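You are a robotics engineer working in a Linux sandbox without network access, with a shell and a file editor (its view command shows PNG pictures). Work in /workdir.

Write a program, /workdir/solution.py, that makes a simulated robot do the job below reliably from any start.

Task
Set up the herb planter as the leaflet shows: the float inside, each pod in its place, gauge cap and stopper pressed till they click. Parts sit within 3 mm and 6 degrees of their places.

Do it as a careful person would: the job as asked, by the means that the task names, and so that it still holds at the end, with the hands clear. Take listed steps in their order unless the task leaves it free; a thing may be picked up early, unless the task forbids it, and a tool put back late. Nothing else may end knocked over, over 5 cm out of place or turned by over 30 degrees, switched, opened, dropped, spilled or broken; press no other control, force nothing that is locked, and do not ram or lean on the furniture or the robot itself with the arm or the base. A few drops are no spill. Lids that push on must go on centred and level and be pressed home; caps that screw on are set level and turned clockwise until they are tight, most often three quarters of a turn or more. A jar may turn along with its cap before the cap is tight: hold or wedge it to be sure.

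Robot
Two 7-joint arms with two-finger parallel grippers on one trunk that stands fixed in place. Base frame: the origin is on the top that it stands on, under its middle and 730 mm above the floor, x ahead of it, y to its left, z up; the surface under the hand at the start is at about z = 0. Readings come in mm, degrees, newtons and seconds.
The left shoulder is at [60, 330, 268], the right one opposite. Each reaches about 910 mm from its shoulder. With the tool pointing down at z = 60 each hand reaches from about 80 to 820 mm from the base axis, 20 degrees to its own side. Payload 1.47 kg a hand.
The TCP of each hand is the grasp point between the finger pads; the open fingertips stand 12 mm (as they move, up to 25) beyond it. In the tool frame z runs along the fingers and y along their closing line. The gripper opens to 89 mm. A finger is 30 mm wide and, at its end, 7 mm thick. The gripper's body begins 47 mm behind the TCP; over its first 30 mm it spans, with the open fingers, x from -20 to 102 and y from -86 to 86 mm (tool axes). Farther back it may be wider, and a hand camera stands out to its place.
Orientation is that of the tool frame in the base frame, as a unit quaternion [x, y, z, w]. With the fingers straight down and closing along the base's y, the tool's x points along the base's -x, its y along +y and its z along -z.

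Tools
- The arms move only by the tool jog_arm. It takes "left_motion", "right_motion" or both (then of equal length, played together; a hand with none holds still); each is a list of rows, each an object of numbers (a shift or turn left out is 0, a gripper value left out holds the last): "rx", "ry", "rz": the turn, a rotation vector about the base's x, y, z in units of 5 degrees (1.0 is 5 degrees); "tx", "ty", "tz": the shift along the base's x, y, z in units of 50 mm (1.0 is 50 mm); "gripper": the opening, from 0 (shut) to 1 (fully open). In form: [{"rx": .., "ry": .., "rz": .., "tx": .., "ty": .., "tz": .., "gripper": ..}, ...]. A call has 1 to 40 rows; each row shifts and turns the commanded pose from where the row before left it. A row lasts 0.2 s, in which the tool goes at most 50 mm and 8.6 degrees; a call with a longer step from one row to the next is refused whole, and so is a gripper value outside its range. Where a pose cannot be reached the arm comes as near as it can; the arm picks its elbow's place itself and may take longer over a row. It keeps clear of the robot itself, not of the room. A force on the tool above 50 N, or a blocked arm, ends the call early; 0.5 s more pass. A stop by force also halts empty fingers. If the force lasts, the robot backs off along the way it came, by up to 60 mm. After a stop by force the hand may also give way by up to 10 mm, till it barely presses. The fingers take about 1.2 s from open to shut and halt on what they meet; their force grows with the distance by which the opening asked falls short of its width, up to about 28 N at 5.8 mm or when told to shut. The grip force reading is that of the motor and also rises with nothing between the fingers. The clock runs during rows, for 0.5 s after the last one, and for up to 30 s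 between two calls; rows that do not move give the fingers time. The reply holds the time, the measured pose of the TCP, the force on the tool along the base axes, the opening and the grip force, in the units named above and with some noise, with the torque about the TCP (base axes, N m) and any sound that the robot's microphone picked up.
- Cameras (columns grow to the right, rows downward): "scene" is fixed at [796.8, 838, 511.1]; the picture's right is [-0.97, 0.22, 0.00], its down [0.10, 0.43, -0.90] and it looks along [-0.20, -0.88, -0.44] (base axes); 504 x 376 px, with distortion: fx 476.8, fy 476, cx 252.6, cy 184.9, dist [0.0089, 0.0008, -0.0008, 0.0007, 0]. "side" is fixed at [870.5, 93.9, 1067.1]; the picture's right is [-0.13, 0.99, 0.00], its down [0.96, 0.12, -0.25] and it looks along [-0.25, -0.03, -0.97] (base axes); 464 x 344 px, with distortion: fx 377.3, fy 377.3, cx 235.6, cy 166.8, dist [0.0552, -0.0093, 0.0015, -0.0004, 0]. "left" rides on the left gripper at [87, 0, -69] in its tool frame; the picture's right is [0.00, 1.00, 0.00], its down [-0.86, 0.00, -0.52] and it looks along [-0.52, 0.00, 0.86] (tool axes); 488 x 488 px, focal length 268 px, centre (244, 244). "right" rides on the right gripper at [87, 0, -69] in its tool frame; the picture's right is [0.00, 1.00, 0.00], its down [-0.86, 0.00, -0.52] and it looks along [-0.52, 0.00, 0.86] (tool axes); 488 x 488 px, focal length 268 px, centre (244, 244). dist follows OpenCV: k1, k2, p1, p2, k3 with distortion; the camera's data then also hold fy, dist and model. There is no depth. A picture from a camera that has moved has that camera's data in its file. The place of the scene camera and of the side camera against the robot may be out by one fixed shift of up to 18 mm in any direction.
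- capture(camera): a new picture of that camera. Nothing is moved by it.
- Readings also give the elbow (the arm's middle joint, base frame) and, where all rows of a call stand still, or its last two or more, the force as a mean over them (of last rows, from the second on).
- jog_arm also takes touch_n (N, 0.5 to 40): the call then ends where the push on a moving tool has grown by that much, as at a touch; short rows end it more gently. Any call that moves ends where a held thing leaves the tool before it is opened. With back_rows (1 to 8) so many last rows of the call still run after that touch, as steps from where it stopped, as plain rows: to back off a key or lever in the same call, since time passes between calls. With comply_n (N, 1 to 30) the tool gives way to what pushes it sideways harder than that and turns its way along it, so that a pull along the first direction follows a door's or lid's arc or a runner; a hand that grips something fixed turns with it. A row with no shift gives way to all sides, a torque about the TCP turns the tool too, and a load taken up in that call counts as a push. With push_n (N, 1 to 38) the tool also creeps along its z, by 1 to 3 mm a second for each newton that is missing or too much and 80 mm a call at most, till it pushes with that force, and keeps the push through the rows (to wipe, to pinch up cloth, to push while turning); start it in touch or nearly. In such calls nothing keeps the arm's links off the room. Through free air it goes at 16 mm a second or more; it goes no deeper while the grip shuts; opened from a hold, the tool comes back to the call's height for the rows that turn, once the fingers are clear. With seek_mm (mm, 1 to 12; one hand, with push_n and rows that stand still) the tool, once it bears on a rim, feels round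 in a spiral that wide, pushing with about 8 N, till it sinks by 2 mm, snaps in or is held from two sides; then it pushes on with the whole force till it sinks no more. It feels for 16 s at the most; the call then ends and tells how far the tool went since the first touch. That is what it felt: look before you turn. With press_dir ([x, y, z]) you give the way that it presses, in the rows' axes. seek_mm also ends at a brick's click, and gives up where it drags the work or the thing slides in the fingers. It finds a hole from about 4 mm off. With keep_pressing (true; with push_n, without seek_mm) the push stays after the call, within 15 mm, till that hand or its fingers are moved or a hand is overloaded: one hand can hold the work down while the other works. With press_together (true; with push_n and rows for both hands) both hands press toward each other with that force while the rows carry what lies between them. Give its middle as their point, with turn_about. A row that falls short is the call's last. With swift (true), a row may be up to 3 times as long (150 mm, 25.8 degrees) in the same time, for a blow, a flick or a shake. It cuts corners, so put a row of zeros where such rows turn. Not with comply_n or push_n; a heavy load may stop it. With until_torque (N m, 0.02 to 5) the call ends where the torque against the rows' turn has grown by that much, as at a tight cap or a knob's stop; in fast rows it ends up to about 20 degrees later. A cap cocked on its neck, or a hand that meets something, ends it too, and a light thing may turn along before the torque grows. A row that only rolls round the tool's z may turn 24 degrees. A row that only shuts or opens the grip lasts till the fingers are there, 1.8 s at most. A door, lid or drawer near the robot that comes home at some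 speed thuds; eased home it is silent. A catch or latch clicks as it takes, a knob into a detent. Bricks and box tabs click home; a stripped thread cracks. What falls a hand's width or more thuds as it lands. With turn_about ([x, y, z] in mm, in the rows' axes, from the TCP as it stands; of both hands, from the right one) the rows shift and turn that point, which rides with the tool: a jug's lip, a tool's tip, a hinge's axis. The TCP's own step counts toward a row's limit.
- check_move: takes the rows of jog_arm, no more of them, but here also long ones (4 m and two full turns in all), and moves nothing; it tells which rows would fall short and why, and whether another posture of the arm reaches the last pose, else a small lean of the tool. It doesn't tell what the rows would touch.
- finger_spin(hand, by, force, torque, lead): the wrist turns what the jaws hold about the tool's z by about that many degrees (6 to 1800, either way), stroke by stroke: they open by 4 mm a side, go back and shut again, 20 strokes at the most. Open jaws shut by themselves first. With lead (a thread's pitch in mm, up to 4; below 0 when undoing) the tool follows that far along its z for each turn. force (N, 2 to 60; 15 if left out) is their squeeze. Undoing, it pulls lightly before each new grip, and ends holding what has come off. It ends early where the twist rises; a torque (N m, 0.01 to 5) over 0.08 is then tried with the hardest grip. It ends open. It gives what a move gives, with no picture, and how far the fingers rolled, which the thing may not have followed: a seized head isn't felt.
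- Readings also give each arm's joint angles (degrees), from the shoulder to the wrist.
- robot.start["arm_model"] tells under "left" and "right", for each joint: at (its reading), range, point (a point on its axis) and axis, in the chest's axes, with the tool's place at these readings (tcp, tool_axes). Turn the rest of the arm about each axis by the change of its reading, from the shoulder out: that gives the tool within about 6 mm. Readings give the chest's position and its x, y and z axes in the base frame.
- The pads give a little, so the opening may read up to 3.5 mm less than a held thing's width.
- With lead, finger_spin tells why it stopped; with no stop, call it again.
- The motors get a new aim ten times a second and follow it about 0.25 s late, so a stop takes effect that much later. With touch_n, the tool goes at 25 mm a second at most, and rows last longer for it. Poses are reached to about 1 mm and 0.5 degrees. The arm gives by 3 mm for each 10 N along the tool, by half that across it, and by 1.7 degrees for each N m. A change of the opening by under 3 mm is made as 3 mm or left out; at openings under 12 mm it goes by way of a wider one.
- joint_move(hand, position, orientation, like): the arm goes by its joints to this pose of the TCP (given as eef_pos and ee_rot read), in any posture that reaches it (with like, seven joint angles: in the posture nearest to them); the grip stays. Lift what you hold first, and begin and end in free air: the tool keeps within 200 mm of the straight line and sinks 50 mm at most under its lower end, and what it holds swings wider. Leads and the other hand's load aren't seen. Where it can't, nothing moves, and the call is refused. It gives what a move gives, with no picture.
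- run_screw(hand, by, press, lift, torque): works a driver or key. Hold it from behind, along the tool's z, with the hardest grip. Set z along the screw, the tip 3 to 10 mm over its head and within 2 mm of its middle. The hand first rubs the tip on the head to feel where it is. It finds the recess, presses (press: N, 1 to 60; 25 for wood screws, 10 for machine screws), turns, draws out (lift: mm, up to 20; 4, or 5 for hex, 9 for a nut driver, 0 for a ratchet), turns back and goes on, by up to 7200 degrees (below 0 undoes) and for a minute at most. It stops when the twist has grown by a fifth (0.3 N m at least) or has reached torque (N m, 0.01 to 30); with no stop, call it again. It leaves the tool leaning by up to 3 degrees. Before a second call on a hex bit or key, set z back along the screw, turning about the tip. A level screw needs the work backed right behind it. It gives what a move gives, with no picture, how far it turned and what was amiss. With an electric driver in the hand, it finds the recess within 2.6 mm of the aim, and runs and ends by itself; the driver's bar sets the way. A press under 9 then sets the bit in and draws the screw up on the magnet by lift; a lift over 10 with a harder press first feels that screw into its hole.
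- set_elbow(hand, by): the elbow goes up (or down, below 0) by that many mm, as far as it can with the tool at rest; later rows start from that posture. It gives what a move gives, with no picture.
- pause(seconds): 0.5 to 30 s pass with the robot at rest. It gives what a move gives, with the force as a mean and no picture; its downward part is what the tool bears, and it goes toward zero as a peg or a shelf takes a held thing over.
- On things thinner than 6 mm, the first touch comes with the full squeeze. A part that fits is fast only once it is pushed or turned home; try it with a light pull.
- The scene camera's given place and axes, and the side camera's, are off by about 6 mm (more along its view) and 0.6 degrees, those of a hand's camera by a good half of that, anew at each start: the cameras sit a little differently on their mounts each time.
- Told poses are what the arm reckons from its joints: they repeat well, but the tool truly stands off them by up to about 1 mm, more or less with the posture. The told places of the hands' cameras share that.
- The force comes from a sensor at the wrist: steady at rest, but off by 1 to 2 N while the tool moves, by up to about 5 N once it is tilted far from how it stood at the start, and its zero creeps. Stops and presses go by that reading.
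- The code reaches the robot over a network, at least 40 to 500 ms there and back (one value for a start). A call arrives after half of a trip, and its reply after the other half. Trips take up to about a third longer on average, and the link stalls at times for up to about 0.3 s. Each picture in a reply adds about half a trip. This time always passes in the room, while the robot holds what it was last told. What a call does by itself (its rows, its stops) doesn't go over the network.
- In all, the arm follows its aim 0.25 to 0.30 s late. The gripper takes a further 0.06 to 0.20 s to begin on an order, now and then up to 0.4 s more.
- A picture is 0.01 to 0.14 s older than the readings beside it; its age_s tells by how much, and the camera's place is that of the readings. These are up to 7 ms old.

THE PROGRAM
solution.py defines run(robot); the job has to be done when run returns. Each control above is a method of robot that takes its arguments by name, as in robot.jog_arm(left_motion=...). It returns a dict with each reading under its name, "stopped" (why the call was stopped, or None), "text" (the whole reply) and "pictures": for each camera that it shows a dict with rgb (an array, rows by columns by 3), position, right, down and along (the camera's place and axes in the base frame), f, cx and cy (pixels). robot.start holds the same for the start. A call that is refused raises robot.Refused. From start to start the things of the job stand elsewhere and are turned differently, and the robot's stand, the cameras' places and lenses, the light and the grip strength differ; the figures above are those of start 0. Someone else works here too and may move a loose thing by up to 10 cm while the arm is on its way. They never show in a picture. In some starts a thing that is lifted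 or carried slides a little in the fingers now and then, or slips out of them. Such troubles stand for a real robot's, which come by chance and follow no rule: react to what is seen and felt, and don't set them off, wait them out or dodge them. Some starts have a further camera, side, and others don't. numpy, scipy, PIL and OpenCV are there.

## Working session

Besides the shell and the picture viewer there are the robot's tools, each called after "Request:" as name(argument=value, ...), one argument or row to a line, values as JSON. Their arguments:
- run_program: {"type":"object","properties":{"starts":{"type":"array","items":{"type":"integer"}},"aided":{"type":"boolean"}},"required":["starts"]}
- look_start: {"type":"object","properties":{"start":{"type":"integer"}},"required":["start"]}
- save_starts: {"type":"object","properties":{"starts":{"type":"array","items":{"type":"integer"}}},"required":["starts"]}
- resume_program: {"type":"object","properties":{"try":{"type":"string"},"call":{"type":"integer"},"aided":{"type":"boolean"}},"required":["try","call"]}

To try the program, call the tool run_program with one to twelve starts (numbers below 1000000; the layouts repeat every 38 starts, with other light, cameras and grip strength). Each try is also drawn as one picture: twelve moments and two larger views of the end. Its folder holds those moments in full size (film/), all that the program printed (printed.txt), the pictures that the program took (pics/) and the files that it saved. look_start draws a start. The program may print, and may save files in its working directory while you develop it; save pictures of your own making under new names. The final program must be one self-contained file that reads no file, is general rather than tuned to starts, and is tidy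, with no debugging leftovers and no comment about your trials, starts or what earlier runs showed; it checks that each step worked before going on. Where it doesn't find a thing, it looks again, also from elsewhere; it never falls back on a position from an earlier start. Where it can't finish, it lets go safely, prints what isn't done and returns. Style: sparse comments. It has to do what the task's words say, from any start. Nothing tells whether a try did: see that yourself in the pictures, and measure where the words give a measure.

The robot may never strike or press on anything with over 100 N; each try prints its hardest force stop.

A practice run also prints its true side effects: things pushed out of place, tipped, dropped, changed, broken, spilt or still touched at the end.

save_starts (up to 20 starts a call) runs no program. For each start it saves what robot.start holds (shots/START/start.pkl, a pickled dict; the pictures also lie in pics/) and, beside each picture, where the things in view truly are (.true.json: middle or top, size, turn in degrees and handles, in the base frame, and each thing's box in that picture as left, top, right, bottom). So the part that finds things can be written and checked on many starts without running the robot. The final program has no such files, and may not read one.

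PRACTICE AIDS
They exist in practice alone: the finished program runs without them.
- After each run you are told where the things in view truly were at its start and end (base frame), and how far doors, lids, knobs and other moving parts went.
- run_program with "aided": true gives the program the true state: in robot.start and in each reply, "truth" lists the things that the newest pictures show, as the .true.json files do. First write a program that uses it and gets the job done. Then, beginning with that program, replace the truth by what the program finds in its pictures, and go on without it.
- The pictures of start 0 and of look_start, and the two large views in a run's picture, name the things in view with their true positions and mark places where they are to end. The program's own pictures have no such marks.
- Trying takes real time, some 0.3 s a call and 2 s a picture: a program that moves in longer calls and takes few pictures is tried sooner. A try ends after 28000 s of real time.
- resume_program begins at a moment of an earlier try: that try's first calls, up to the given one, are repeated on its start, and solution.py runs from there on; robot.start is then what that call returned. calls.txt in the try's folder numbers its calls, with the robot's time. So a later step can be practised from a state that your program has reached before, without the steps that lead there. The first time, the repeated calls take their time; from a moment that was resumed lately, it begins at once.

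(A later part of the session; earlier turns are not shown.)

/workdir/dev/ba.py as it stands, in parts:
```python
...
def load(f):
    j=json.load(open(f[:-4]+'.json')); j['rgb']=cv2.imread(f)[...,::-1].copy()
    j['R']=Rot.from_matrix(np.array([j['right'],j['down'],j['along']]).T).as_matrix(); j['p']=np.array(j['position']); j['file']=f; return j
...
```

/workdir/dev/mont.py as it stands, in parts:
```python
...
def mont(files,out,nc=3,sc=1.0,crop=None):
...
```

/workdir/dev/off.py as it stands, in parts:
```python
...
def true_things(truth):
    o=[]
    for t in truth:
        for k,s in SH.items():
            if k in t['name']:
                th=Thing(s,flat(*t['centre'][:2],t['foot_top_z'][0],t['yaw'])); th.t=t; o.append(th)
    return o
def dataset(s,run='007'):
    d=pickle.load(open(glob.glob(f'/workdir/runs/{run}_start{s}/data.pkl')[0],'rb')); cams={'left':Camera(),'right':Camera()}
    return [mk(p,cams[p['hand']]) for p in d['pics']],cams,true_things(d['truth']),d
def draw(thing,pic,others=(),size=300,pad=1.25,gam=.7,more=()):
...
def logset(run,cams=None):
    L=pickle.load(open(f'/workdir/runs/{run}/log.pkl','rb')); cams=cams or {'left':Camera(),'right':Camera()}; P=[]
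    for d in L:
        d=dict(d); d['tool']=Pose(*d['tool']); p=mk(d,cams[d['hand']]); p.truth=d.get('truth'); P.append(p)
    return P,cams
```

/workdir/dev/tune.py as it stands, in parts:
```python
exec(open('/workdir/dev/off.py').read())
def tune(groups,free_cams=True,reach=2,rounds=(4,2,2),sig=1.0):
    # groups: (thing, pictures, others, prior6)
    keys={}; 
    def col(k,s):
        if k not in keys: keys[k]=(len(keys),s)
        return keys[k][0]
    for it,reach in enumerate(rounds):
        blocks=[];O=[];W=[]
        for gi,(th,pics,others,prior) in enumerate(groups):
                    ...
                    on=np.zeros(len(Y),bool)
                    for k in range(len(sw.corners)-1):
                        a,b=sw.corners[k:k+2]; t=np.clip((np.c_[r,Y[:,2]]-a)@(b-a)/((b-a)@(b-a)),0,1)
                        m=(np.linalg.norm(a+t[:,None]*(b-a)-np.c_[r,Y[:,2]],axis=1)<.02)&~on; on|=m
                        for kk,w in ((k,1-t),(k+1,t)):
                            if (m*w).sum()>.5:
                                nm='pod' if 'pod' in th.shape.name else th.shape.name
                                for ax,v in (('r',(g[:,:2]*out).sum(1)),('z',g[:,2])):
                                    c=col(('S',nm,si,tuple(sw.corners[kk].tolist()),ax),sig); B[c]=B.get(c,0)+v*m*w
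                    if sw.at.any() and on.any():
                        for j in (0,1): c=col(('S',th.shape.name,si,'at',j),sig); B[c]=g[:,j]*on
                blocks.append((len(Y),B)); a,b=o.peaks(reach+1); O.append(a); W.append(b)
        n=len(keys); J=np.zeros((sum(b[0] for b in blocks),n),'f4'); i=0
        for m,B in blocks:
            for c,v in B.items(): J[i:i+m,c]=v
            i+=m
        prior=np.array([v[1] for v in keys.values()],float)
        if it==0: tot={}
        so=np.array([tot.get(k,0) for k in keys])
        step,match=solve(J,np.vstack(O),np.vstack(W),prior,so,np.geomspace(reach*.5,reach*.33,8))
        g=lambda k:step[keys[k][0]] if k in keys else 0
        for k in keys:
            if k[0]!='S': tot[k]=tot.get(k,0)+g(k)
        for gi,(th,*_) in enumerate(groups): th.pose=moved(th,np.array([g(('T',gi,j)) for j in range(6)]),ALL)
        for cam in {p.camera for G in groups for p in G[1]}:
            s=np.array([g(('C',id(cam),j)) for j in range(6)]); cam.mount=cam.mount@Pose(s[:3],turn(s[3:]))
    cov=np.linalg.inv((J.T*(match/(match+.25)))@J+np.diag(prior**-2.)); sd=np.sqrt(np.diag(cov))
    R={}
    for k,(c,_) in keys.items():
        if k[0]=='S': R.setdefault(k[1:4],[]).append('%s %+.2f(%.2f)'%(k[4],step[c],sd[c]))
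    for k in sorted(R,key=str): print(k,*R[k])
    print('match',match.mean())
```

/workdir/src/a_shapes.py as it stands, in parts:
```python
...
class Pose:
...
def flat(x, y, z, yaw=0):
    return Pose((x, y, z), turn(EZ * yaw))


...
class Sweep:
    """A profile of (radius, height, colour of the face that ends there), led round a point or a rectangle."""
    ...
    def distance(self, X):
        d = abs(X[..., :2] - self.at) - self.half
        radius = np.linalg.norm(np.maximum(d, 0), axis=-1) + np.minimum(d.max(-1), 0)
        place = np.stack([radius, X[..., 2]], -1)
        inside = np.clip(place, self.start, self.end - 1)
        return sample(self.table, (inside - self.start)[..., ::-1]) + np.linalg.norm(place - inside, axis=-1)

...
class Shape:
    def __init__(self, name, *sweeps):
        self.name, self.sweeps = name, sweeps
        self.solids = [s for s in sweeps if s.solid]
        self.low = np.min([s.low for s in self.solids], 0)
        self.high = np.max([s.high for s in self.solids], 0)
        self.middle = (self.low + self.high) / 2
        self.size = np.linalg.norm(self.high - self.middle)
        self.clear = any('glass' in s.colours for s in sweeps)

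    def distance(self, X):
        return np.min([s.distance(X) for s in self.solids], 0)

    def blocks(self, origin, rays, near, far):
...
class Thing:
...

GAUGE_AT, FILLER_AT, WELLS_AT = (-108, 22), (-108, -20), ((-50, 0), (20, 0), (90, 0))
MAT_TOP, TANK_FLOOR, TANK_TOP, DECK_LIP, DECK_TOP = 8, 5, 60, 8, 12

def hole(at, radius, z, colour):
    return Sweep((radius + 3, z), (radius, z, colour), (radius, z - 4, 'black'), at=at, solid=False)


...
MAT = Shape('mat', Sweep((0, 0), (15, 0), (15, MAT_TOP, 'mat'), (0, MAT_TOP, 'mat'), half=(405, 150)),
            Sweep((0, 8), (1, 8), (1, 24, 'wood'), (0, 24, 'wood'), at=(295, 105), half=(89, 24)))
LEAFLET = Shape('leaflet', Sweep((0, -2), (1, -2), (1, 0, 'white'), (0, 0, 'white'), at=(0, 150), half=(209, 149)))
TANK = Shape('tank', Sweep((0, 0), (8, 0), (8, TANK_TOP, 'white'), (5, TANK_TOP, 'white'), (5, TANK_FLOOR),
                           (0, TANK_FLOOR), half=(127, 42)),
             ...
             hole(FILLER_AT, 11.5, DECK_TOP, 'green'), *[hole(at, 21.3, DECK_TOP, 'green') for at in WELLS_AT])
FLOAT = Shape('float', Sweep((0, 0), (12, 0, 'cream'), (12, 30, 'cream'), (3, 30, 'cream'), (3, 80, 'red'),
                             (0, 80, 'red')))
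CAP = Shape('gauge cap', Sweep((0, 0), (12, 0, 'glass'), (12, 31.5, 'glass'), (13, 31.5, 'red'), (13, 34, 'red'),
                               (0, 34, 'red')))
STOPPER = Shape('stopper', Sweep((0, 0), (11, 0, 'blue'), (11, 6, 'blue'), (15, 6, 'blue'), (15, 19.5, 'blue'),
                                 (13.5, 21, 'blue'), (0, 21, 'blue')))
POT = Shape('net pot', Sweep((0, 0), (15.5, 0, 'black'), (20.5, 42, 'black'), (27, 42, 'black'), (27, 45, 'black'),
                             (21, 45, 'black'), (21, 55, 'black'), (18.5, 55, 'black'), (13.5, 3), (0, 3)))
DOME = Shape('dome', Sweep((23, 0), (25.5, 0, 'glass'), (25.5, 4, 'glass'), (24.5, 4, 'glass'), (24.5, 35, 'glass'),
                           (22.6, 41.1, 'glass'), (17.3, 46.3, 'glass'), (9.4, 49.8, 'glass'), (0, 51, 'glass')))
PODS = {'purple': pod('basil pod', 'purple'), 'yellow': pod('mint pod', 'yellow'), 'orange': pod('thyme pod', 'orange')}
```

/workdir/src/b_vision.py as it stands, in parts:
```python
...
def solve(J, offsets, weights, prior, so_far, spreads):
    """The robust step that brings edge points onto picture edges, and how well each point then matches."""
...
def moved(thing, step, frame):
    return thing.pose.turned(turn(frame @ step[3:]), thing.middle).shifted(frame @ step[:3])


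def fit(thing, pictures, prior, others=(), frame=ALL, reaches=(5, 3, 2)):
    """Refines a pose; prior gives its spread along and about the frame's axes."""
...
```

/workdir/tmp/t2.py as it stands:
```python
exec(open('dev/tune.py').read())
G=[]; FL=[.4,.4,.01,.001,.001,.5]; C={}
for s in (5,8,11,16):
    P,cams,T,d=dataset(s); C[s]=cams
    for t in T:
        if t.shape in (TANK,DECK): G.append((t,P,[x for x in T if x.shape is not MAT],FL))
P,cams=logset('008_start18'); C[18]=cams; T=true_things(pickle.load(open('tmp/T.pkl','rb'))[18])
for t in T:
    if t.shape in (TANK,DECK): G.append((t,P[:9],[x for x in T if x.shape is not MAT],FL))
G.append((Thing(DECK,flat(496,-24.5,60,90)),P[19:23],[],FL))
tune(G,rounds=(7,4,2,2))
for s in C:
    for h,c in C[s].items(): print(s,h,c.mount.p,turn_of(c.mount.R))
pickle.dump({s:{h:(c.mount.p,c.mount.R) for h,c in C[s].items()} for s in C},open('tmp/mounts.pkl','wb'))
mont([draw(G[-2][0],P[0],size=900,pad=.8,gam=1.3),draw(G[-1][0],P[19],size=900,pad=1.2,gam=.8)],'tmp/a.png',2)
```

View /workdir/tmp/a.png

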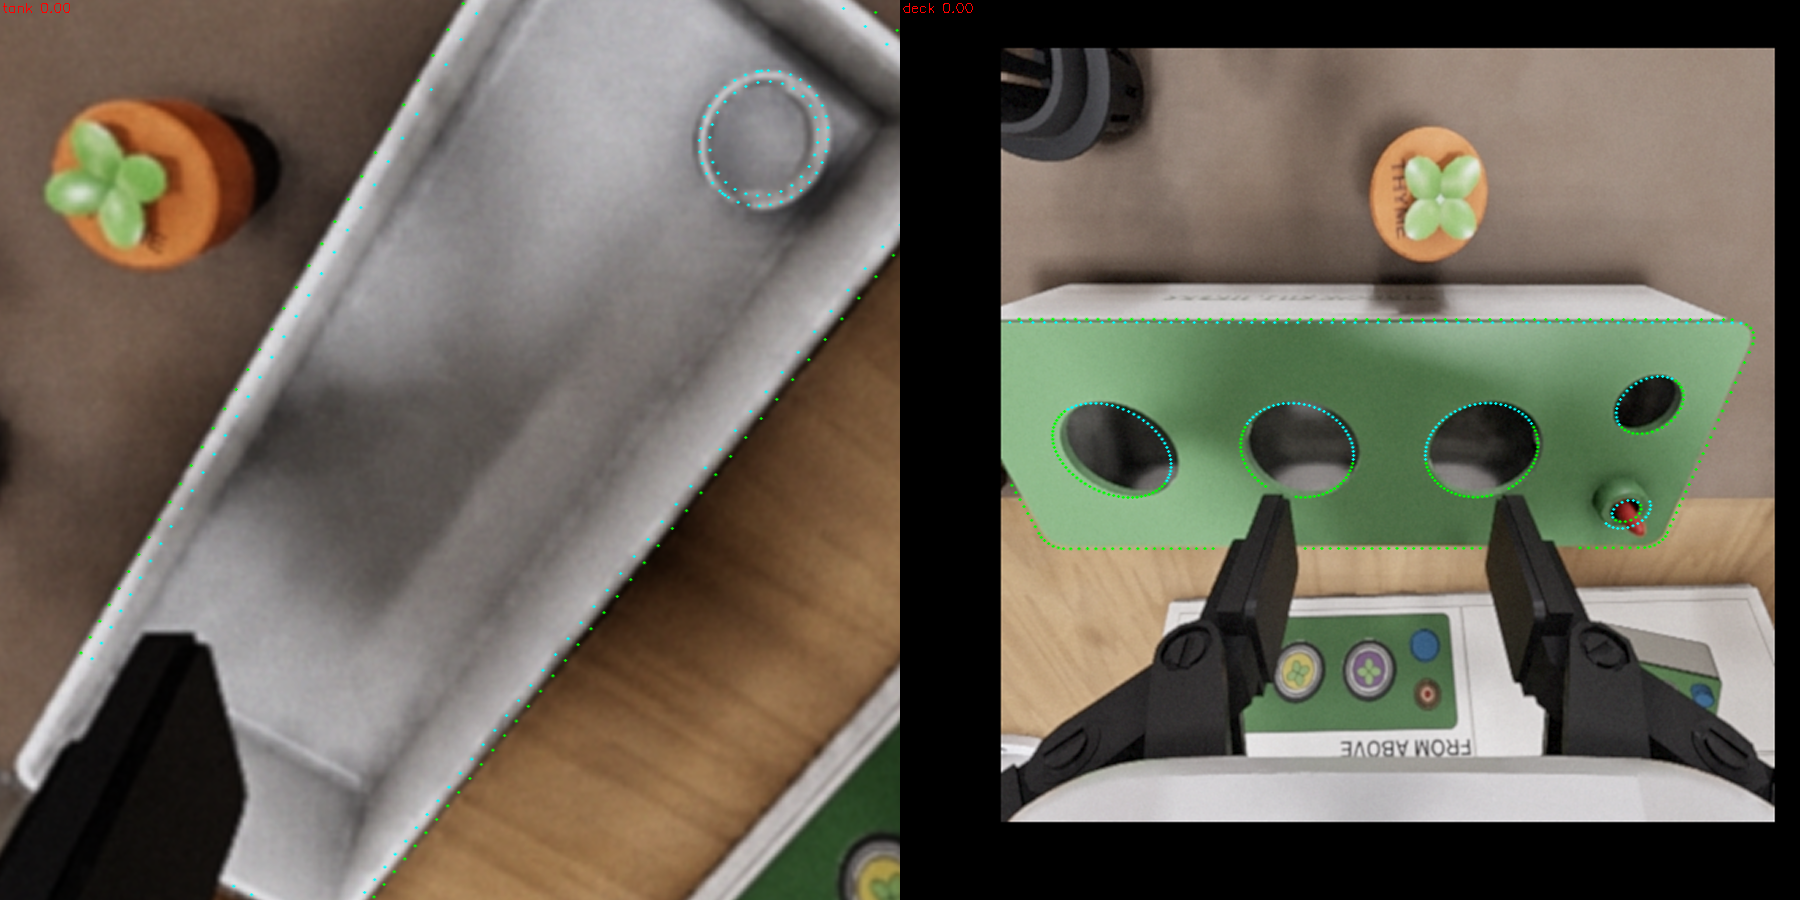

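```bash
cd /workdir; python - <<'EOF'
s=open('src/a_shapes.py').read()
s=s.replace("((-50, 0), (20, 0), (90, 0))","((-52, 0), (18, 0), (88, 0))")
s=s.replace("""    return Sweep((radius + 3, z), (radius, z, colour), (radius, z - 4, 'black'), at=at, solid=False)""",
"""    return Sweep((radius + 3, DECK_TOP), (radius + 0.7, DECK_TOP, 'green'), (radius, DECK_TOP - 0.7, 'green'),
                 (radius, DECK_LIP + 0.7, 'green'), (radius + 0.7, DECK_LIP, 'green'), (radius + 3, DECK_LIP),
                 at=at, solid=False)""").replace("def hole(at, radius, z, colour)","def hole(at, radius)")
a=s.index("TANK = Shape"); b=s.index("FLOAT = Shape")
s=s[:a]+"""TANK = Shape('tank', Sweep((0, 0), (6.8, 0), (8, 1.3, 'white'), (8, 58.3, 'white'), (6.7, TANK_TOP, 'white'),
                           (4, TANK_TOP), (4, TANK_FLOOR), (0, TANK_FLOOR), half=(127, 42)),
             Sweep((16, 5), (16, 13, 'white'), (13.5, 13, 'white'), (13.5, 5, 'white'), at=GAUGE_AT))
DECK = Shape('deck', Sweep((0, DECK_LIP), (1, DECK_LIP), (1, 0), (3.2, 0), (3.2, DECK_LIP), (6.8, DECK_LIP),
                           (8.2, 9.4, 'green'), (8.2, 10.6, 'green'), (6.8, DECK_TOP, 'green'), (0, DECK_TOP, 'green'),
                           half=(127, 42)),
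             Sweep((8.6, DECK_TOP), (8.6, 20), (5.4, 19.5, 'green'), (5.4, DECK_TOP, 'black'), at=GAUGE_AT),
             hole(FILLER_AT, 11.5), *[hole(at, 21.3) for at in WELLS_AT])
"""+s[b:]
s=s.replace("""        self.solids = [s for s in sweeps if s.solid]
""","""        self.solids, self.holes = [s for s in sweeps if s.solid], [s for s in sweeps if not s.solid]
""")
s=s.replace("""        return np.min([s.distance(X) for s in self.solids], 0)
""","""        within = [s.corners[:, 0].min() - np.linalg.norm(X[..., :2] - s.at, axis=-1) for s in self.holes]
        return np.max([np.min([s.distance(X) for s in self.solids], 0)] + within, 0)
""")
open('src/a_shapes.py','w').write(s)
EOF
python tmp/t2.py | head -32
cat > tmp/t3.py <<'EOF'
exec(open('dev/tune.py').read())
M=pickle.load(open('tmp/mounts.pkl','rb'))
def setcams(s,cams):
    for h,c in cams.items(): c.mount=Pose(*M[s][h])
G=[]; 
for s in (5,8,11,16):
    P,cams,T,d=dataset(s); setcams(s,cams)
    for t in T:
        if t.shape.size<60 and not t.t['tilt']: G.append((t,P,[x for x in T if x.shape is not MAT],[.4,.4,.01,.001,.001,.001]))
P,cams=logset('008_start18'); setcams(18,cams); P2,_=logset('011_start18',cams); H=[]
for p in P+P2:
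    w=p.tag.split()
    if w[0] in('grip','over','above','left','pressed','stood') and w[-1] not in ('deck','lay','stand') and len(w)<3:
        T=true_things(p.truth); T=[t for t in T if t.shape.size<60 and t.t['tilt']<2]; t=min(T,key=lambda t:np.linalg.norm(t.middle-p.tool.p))
        if (w[-1] if len(w)>1 else 'cap') in t.shape.name:
            G.append((t,[p],[],[.4,.4,.4,.3,.3,.001])); H.append((t,p))
tune(G,free_cams=False,rounds=(3,2,2))
I=[]
for sh in (FLOAT,STOPPER,CAP,POT,PODS['yellow'],DOME):
    L=[(t,p) for t,p in H if t.shape is sh]
    for tag in ('grip','left'):
        t,p=[x for x in L if x[1].tag.startswith(tag)][0]; I.append(draw(fit(t,[p],[.01]*6),p,size=480,pad=1.05,gam=.6))
mont(I,'tmp/a.png',4)
EOF
python tmp/t3.py
```

```text
('deck', 0, (0.0, 12.0)) r +0.00(1.00) z -0.84(0.52)
('deck', 0, (0.0, 8.0)) r +0.00(1.00) z +1.22(0.52)
('deck', 0, (6.8, 12.0)) r +1.11(0.46) z -1.18(0.39)
('deck', 0, (6.8, 8.0)) r -0.11(0.75) z +0.68(0.59)
('deck', 0, (8.2, 10.6)) r -0.05(0.04) z -0.10(0.16)
('deck', 0, (8.2, 9.4)) r +0.03(0.06) z +0.79(0.19)
('deck', 1, 'at') 0 +0.03(0.10) 1 +0.02(0.10)
('deck', 1, (5.4, 19.5)) r -0.01(0.07) z -0.78(0.18)
('deck', 1, (8.6, 20.0)) r -0.28(0.17) z +1.09(0.41)
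('deck', 2, 'at') 0 +0.02(0.08) 1 +0.03(0.07)
('deck', 2, (11.5, 11.3)) r +0.13(0.12) z -0.58(0.30)
('deck', 2, (11.5, 8.7)) r +0.05(0.09) z +1.58(0.28)
('deck', 2, (12.2, 12.0)) r -0.09(0.81) z +0.09(0.66)
('deck', 2, (12.2, 8.0)) r +0.10(0.84) z +0.29(0.68)
('deck', 3, 'at') 0 +0.08(0.06) 1 +0.01(0.05)
('deck', 3, (21.3, 11.3)) r +0.26(0.08) z -0.66(0.22)
('deck', 3, (21.3, 8.7)) r +0.07(0.07) z +1.54(0.23)
('deck', 3, (22.0, 12.0)) r +0.02(0.70) z -0.25(0.63)
('deck', 3, (22.0, 8.0)) r +0.13(0.71) z +0.36(0.63)
('deck', 4, 'at') 0 -0.04(0.06) 1 +0.00(0.05)
('deck', 4, (21.3, 11.3)) r +0.19(0.08) z -0.86(0.24)
('deck', 4, (21.3, 8.7)) r +0.10(0.08) z +0.80(0.23)
('deck', 4, (22.0, 12.0)) r -0.01(0.72) z -0.38(0.67)
('deck', 4, (22.0, 8.0)) r +0.12(0.76) z +0.26(0.67)
('deck', 5, 'at') 0 +0.05(0.06) 1 +0.09(0.05)
('deck', 5, (21.3, 11.3)) r +0.22(0.08) z -0.75(0.20)
('deck', 5, (21.3, 8.7)) r +0.08(0.08) z +1.69(0.22)
('deck', 5, (22.0, 12.0)) r +0.18(0.76) z -0.31(0.68)
('deck', 5, (22.0, 8.0)) r +0.54(0.68) z +0.31(0.66)
('tank', 0, (6.7, 60.0)) r +1.30(0.02) z -2.11(0.12)
('tank', 0, (6.8, 0.0)) r +0.15(0.73) z -0.02(0.67)
('tank', 0, (8.0, 1.3)) r +0.02(0.05) z +0.45(0.17)
('dome', 0, (17.3, 46.3)) r -0.01(0.21) z +0.27(0.15)
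('dome', 0, (22.6, 41.1)) r +0.09(0.06) z +0.49(0.11)
('dome', 0, (24.5, 35.0)) r +0.69(0.03) z -0.54(0.18)
('dome', 0, (24.5, 4.0)) r +0.60(0.03) z -1.24(0.08)
('dome', 0, (25.5, 0.0)) r +0.17(0.04) z -1.19(0.09)
('dome', 0, (25.5, 4.0)) r -0.05(0.03) z -0.75(0.07)
('float', 0, (12.0, 0.0)) r -0.20(0.06) z -0.25(0.22)
('float', 0, (12.0, 30.0)) r +0.06(0.03) z -3.62(0.09)
('float', 0, (3.0, 30.0)) r -0.30(0.04) z -1.09(0.17)
('float', 0, (3.0, 80.0)) r -0.24(0.04) z -1.91(0.17)
('gauge cap', 0, (12.0, 0.0)) r +0.71(0.10) z -0.65(0.31)
('gauge cap', 0, (12.0, 31.5)) r +0.22(0.16) z -0.00(1.00)
('gauge cap', 0, (13.0, 31.5)) r -0.21(0.13) z -1.72(0.27)
('gauge cap', 0, (13.0, 34.0)) r -0.32(0.08) z -1.97(0.26)
('net pot', 0, (15.5, 0.0)) r -0.12(0.06) z -1.59(0.14)
('net pot', 0, (18.5, 55.0)) r -0.24(0.02) z -0.75(0.05)
('net pot', 0, (20.5, 42.0)) r +0.78(0.19) z -0.09(0.99)
('net pot', 0, (21.0, 45.0)) r +0.49(0.04) z -1.14(0.10)
('net pot', 0, (21.0, 55.0)) r -0.60(0.02) z -1.94(0.04)
('net pot', 0, (27.0, 42.0)) r +0.14(0.04) z +1.09(0.09)
('net pot', 0, (27.0, 45.0)) r -0.04(0.02) z -1.82(0.04)
('pod', 0, (11.0, 0.0)) r +0.77(0.05) z +0.39(0.13)
('pod', 0, (15.5, 38.0)) r +0.48(0.13) z -0.06(0.99)
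('pod', 0, (16.5, 38.1)) r -0.11(0.03) z -0.14(0.08)
('pod', 0, (16.5, 64.0)) r -0.07(0.02) z -2.07(0.05)
('stopper', 0, (11.0, 0.0)) r +1.76(0.31) z +0.50(0.46)
('stopper', 0, (13.5, 21.0)) r -0.47(0.68) z -1.01(0.55)
('stopper', 0, (15.0, 19.5)) r -0.30(0.06) z -1.91(0.15)
('stopper', 0, (15.0, 6.0)) r -0.34(0.05) z -2.49(0.15)
match 0.46954430700800376
```

View /workdir/tmp/a.png

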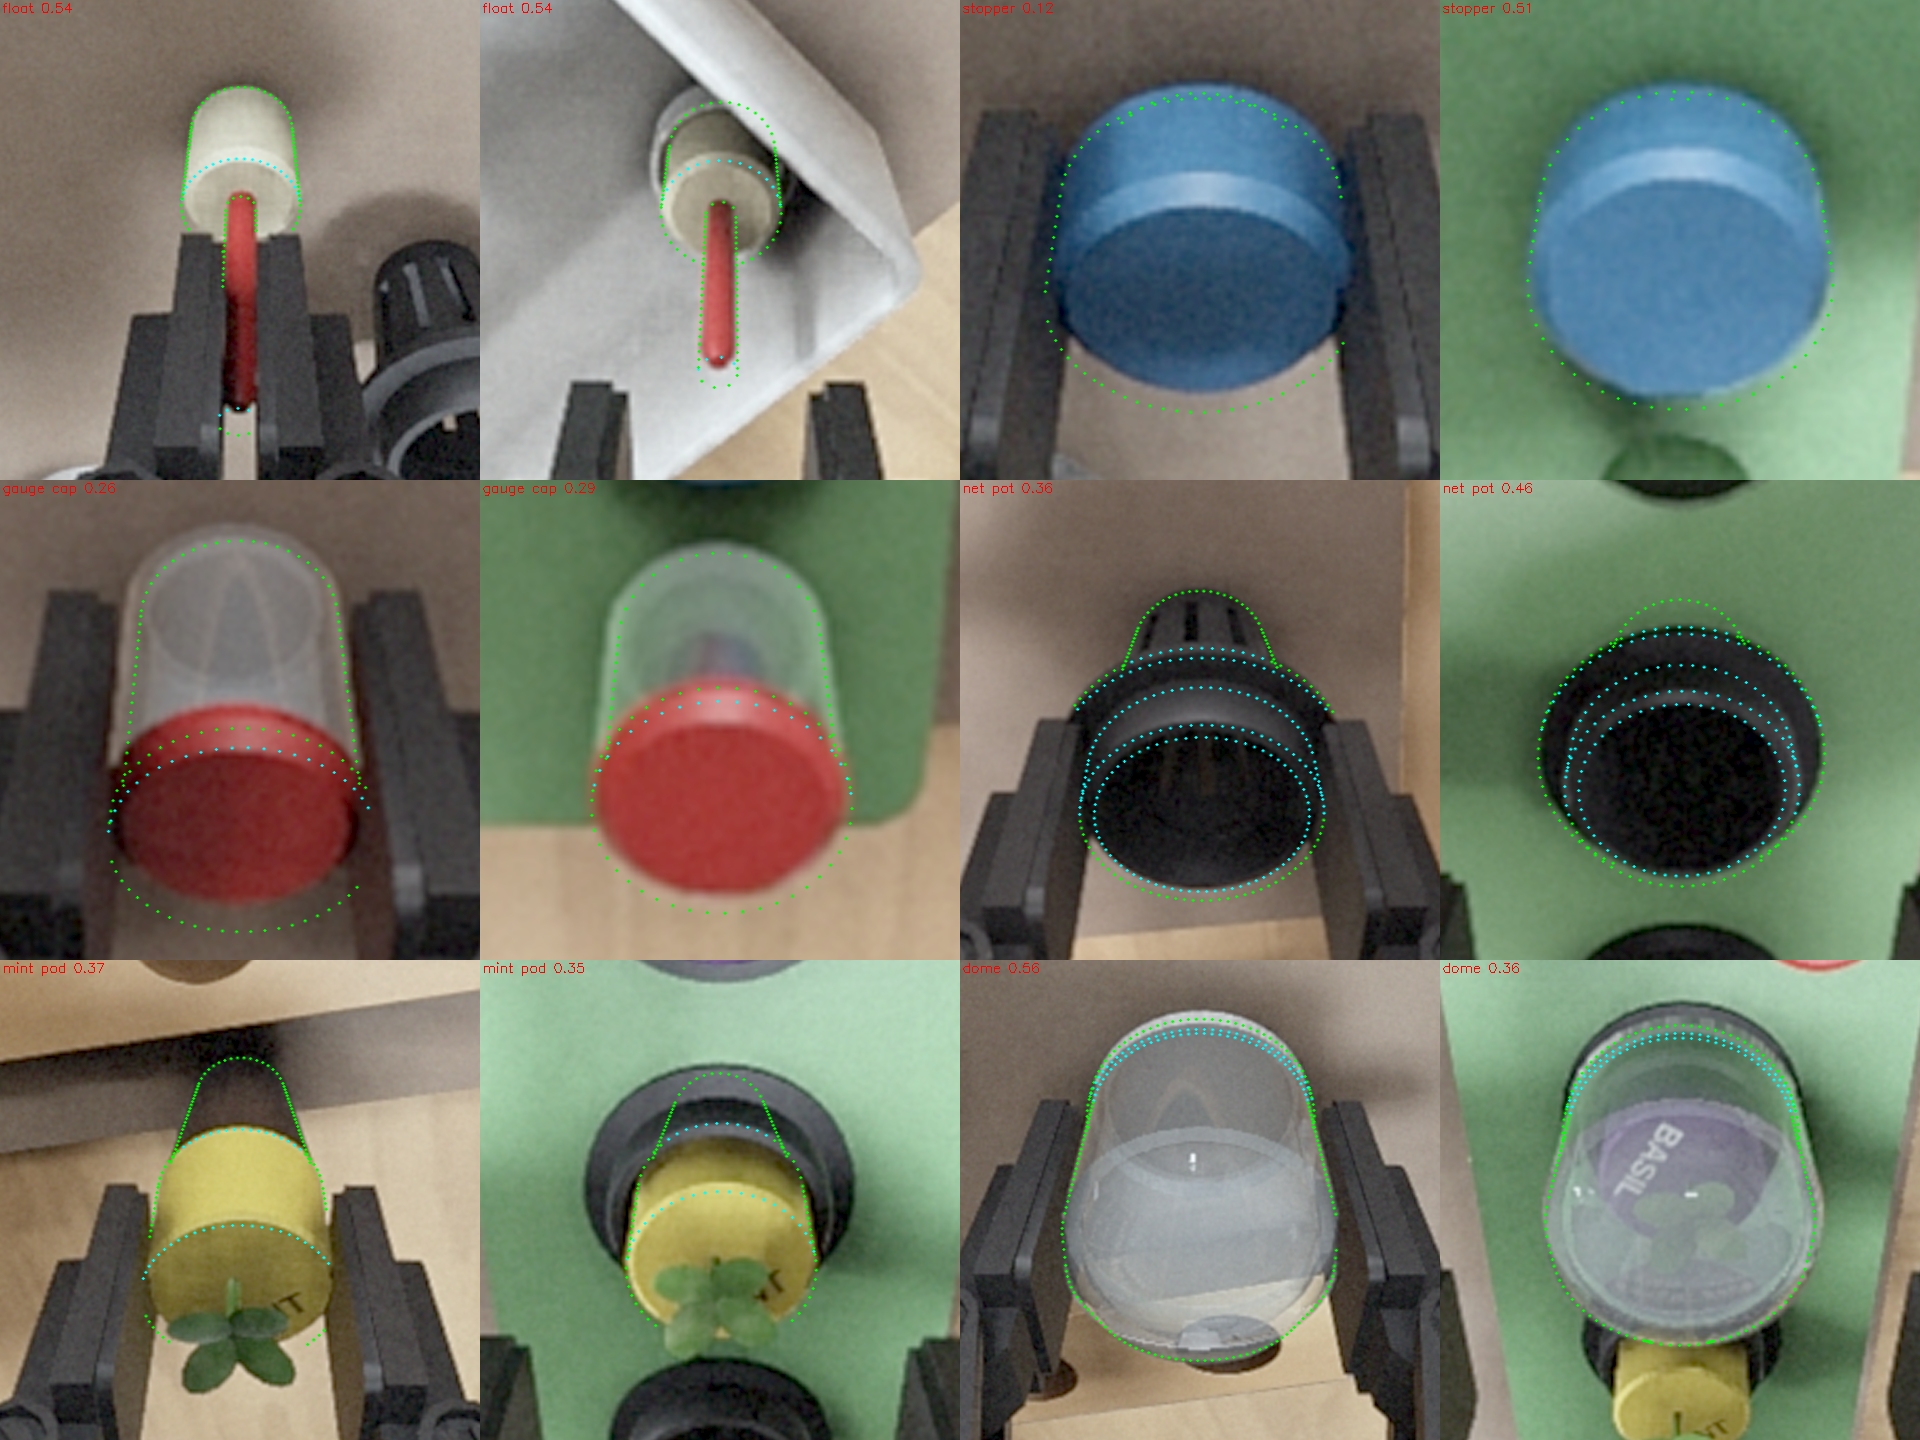

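```bash
cd /workdir; python - <<'EOF'
s=open('src/a_shapes.py').read()
a=s.index("def hole("); 
s=s[:a]+'''def hole(at, radius):
    return Sweep((radius + 3, DECK_TOP), (radius, DECK_TOP, 'green'), (radius, DECK_TOP - 2, 'green'),
                 (radius + 3, DECK_TOP - 2), at=at, solid=False)


def pod(name, colour):
    return Shape(name, Sweep((0, 0), (11.7, 0, 'black'), (16, 39, 'black'), (16.4, 39.1, 'black'),
                             (16.4, 63.5, colour), (0, 63.5, colour)),
                 Sweep((0, 64), (1.5, 64), (1.5, 72), (11, 74), (11, 78), (0, 78)))


MAT = Shape('mat', Sweep((0, 0), (15, 0), (15, MAT_TOP, 'mat'), (0, MAT_TOP, 'mat'), half=(405, 150)),
            Sweep((0, 8), (1, 8), (1, 24, 'wood'), (0, 24, 'wood'), at=(295, 105), half=(89, 24)))
LEAFLET = Shape('leaflet', Sweep((0, -2), (1, -2), (1, 0, 'white'), (0, 0, 'white'), at=(0, 150), half=(209, 149)))
TANK = Shape('tank', Sweep((0, 0), (8, 0), (8, TANK_TOP, 'white'), (4, TANK_TOP, 'white'), (4, TANK_FLOOR),
                           (0, TANK_FLOOR), half=(127, 42)),
             Sweep((16, 5), (16, 14, 'white'), (13.5, 14, 'white'), (13.5, 5, 'white'), at=GAUGE_AT))
DECK = Shape('deck', Sweep((0, 8), (1, 8), (1, 0), (3.2, 0), (3.2, 10), (8.2, 10), (8.2, DECK_TOP, 'green'),
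                           (0, DECK_TOP, 'green'), half=(127, 42)),
             Sweep((8.6, DECK_TOP), (8.6, 20), (5.4, 20, 'green'), (5.4, DECK_TOP, 'black'), at=GAUGE_AT),
             hole(FILLER_AT, 11.6), *[hole(at, 21.5) for at in WELLS_AT])
FLOAT = Shape('float', Sweep((0, 0), (12, 0, 'cream'), (12, 27.5, 'cream'), (10, 30, 'cream'), (2.8, 30, 'cream'),
                             (2.8, 77, 'red'), (2, 79.2, 'red'), (0, 80, 'red')))
CAP = Shape('gauge cap', Sweep((0, 0), (12.8, 0, 'glass'), (12.8, 31, 'glass'), (12.8, 32, 'red'), (11.5, 34, 'red'),
                               (0, 34, 'red')))
STOPPER = Shape('stopper', Sweep((0, 0), (11, 0, 'blue'), (11, 5.5, 'blue'), (14.8, 5.5, 'blue'), (14.8, 19, 'blue'),
                                 (13, 21, 'blue'), (0, 21, 'blue')))
POT = Shape('net pot', Sweep((0, 0), (15.5, 0, 'black'), (21, 43, 'black'), (27, 43, 'black'), (27, 45, 'black'),
                             (21.3, 45, 'black'), (20.7, 55, 'black'), (18.3, 55, 'black'), (13.5, 4), (0, 4)))
DOME = Shape('dome', Sweep((23, 0), (25.5, 0, 'glass'), (25.5, 4, 'glass'), (25.1, 4.1, 'glass'), (25.1, 36, 'glass'),
                           (22.7, 42.5, 'glass'), (17.3, 47.3, 'glass'), (9.4, 50.2, 'glass'), (0, 51, 'glass')))
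PODS = {'purple': pod('basil pod', 'purple'), 'yellow': pod('mint pod', 'yellow'), 'orange': pod('thyme pod', 'orange')}
'''
open('src/a_shapes.py','w').write(s)
s=open('dev/tune.py').read()
s=s.replace("ax),sig); B[c]","ax),.03 if ax=='z' and (nm,sw.corners[kk][1]) in (('tank',60),('deck',12),('net pot',55),('stopper',21)) else sig); B[c]")
s=s.replace("    for k in sorted(R,key=str): print(k,*R[k])","    for k in sorted(R,key=str):\n        if not all(float(x.split('(')[1][:-1])>.4 for x in R[k]): print(*k,*R[k])")
open('dev/tune.py','w').write(s)
s=open('tmp/t3.py').read()
s=s.replace("        if t.shape.size<60 and not","        if t.shape in (TANK,DECK): G.append((t,P,[x for x in T if x.shape is not MAT],FL))\n        if t.shape.size<60 and not").replace("G=[]; ","G=[]; FL=[.4,.4,.01,.001,.001,.5]; C={}").replace("setcams(s,cams)\n    for t in T","setcams(s,cams); C[s]=cams\n    for t in T")
s=s.replace("for p in P+P2:","""T=true_things(pickle.load(open('tmp/T.pkl','rb'))[18]); C[18]=cams
for t in T:
    if t.shape in (TANK,DECK): G.append((t,P[:9],[x for x in T if x.shape is not MAT],FL))
G.append((Thing(DECK,flat(496,-24.5,60,90)),P[19:23],[],FL))
for p in P+P2:""").replace("tune(G,free_cams=False,rounds=(3,2,2))","""tune(G,rounds=(4,3,2,2))
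print([np.r_[c.mount.p].round(1).tolist() for s in C for c in C[s].values()])
pickle.dump({s:{h:(c.mount.p,c.mount.R) for h,c in C[s].items()} for s in C},open('tmp/mounts.pkl','wb'))""")
open('tmp/t3.py','w').write(s)
EOF
time python tmp/t3.py
```

```text
bash:  2293 Killed                     python tmp/t3.py

real	0m19.252s
user	0m16.107s
sys	0m3.356s
```

```bash
cd /workdir; python - <<'EOF'
s=open('dev/tune.py').read()
a=s.index("        n=len(keys); J="); b=s.index("        prior=np.array([v[1]")
s=s[:a]+"""        n=len(keys); i=0; rr=[];cc=[];vv=[]
        for m,B in blocks:
            for c,v in B.items(): nz=np.nonzero(v)[0]; rr.append(nz+i); cc.append(np.full(len(nz),c)); vv.append(v[nz])
            i+=m
        J=sp.csr_matrix((np.concatenate(vv),(np.concatenate(rr),np.concatenate(cc))),shape=(i,n))
"""+s[b:]
s=s.replace("step,match=solve(","step,match=ssolve(").replace("(J.T*(match/(match+.25)))@J+","(J.T@sp.diags(match/(match+.25))@J).toarray()+")
s=s.replace("def tune(","""import scipy.sparse as sp, inspect
_s=open('/workdir/src/b_vision.py').read(); _s=_s[_s.index('def solve('):_s.index('def moved(')]
exec(_s.replace('def solve','def ssolve').replace('(J.T * trust) @ J','(J.T@sp.diags(trust)@J).toarray()'))
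def tune(""")
open('dev/tune.py','w').write(s)
EOF
time python tmp/t3.py
```

```text
deck 0 (0.0, 12.0) r +0.00(1.00) z -0.00(0.03)
deck 0 (8.2, 10.0) r -0.09(0.05) z +1.63(0.15)
deck 0 (8.2, 12.0) r -0.00(0.02) z -0.00(0.03)
deck 1 at 0 +0.01(0.10) 1 +0.04(0.10)
deck 1 (5.4, 20.0) r -0.01(0.07) z +0.31(0.15)
deck 1 (8.6, 20.0) r +0.48(0.16) z -0.77(0.38)
deck 2 at 0 +0.04(0.06) 1 +0.07(0.06)
deck 2 (11.6, 10.0) r -0.05(0.09) z +1.90(0.23)
deck 2 (11.6, 12.0) r -0.08(0.05) z +0.01(0.03)
deck 3 at 0 +0.08(0.05) 1 -0.02(0.04)
deck 3 (21.5, 10.0) r -0.13(0.06) z +1.85(0.16)
deck 3 (21.5, 12.0) r -0.10(0.03) z -0.00(0.03)
deck 4 at 0 -0.01(0.05) 1 +0.01(0.04)
deck 4 (21.5, 10.0) r -0.13(0.07) z +1.65(0.18)
deck 4 (21.5, 12.0) r -0.06(0.03) z -0.01(0.03)
deck 5 at 0 +0.01(0.05) 1 +0.13(0.04)
deck 5 (21.5, 10.0) r -0.11(0.08) z +1.98(0.15)
deck 5 (21.5, 12.0) r -0.06(0.03) z +0.00(0.03)
dome 0 (17.3, 47.3) r +1.53(0.34) z -0.94(0.24)
dome 0 (22.7, 42.5) r -0.10(0.07) z +0.74(0.13)
dome 0 (25.1, 36.0) r +0.30(0.03) z -0.27(0.15)
dome 0 (25.1, 4.1) r -0.16(0.04) z +0.00(1.00)
dome 0 (25.5, 0.0) r +0.06(0.04) z +0.17(0.09)
dome 0 (25.5, 4.0) r -0.39(0.06) z +0.67(0.61)
float 0 (12.0, 0.0) r -0.23(0.06) z +1.47(0.23)
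float 0 (12.0, 27.5) r +0.04(0.05) z +0.89(0.19)
float 0 (2.0, 79.2) r -0.15(0.23) z +0.40(0.32)
float 0 (2.8, 30.0) r -0.15(0.04) z +0.52(0.17)
float 0 (2.8, 77.0) r +0.06(0.05) z -0.35(0.42)
gauge cap 0 (11.5, 34.0) r -0.23(0.28) z -0.30(0.33)
gauge cap 0 (12.8, 0.0) r +0.49(0.09) z +0.52(0.30)
gauge cap 0 (12.8, 31.0) r +0.19(0.12) z -0.71(0.27)
gauge cap 0 (12.8, 32.0) r +0.18(0.19) z -0.19(0.46)
net pot 0 (15.5, 0.0) r -0.21(0.06) z -0.10(0.15)
net pot 0 (18.3, 55.0) r -0.09(0.02) z +0.05(0.03)
net pot 0 (20.7, 55.0) r -0.31(0.02) z -0.05(0.02)
net pot 0 (21.0, 43.0) r +0.31(0.19) z -0.04(0.99)
net pot 0 (21.3, 45.0) r +0.21(0.04) z +0.60(0.09)
net pot 0 (27.0, 43.0) r +0.18(0.04) z +1.78(0.10)
net pot 0 (27.0, 45.0) r -0.04(0.02) z -0.19(0.05)
pod 0 (11.7, 0.0) r +0.02(0.05) z +2.05(0.13)
pod 0 (16.0, 39.0) r -0.05(0.12) z +0.01(0.99)
pod 0 (16.4, 39.1) r -0.05(0.03) z +0.75(0.08)
pod 0 (16.4, 63.5) r +0.09(0.02) z -0.23(0.06)
stopper 0 (11.0, 0.0) r +0.78(0.33) z +1.38(0.49)
stopper 0 (13.0, 21.0) r +0.22(0.14) z +0.00(0.03)
stopper 0 (14.8, 19.0) r -0.07(0.05) z +0.30(0.14)
stopper 0 (14.8, 5.5) r -0.12(0.05) z +0.05(0.15)
tank 0 (4.0, 60.0) r +0.24(0.02) z -0.03(0.03)
tank 0 (8.0, 0.0) r -0.09(0.04) z +3.37(0.11)
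tank 0 (8.0, 60.0) r -0.09(0.01) z -0.08(0.02)
tank 1 at 0 +0.10(0.05) 1 -0.00(0.04)
tank 1 (13.5, 14.0) r +0.00(0.04) z -0.41(0.12)
tank 1 (16.0, 14.0) r +0.28(0.03) z +3.32(0.11)
tank 1 (16.0, 5.0) r -0.36(0.15) z +0.00(1.00)
match 0.5186151157212735
[[2.6, 1.2, 3.9], [-0.5, 1.7, -0.0], [0.8, 2.7, 2.8], [0.3, -1.4, -2.6], [0.7, 2.3, 0.6], [0.4, -1.1, 2.7], [-1.1, -0.4, 3.1], [0.9, -0.0, -3.3], [-0.7, -0.3, 2.4], [-1.7, -0.1, -6.8]]
real	0m46.418s
user	0m43.165s
sys	0m3.252s
```

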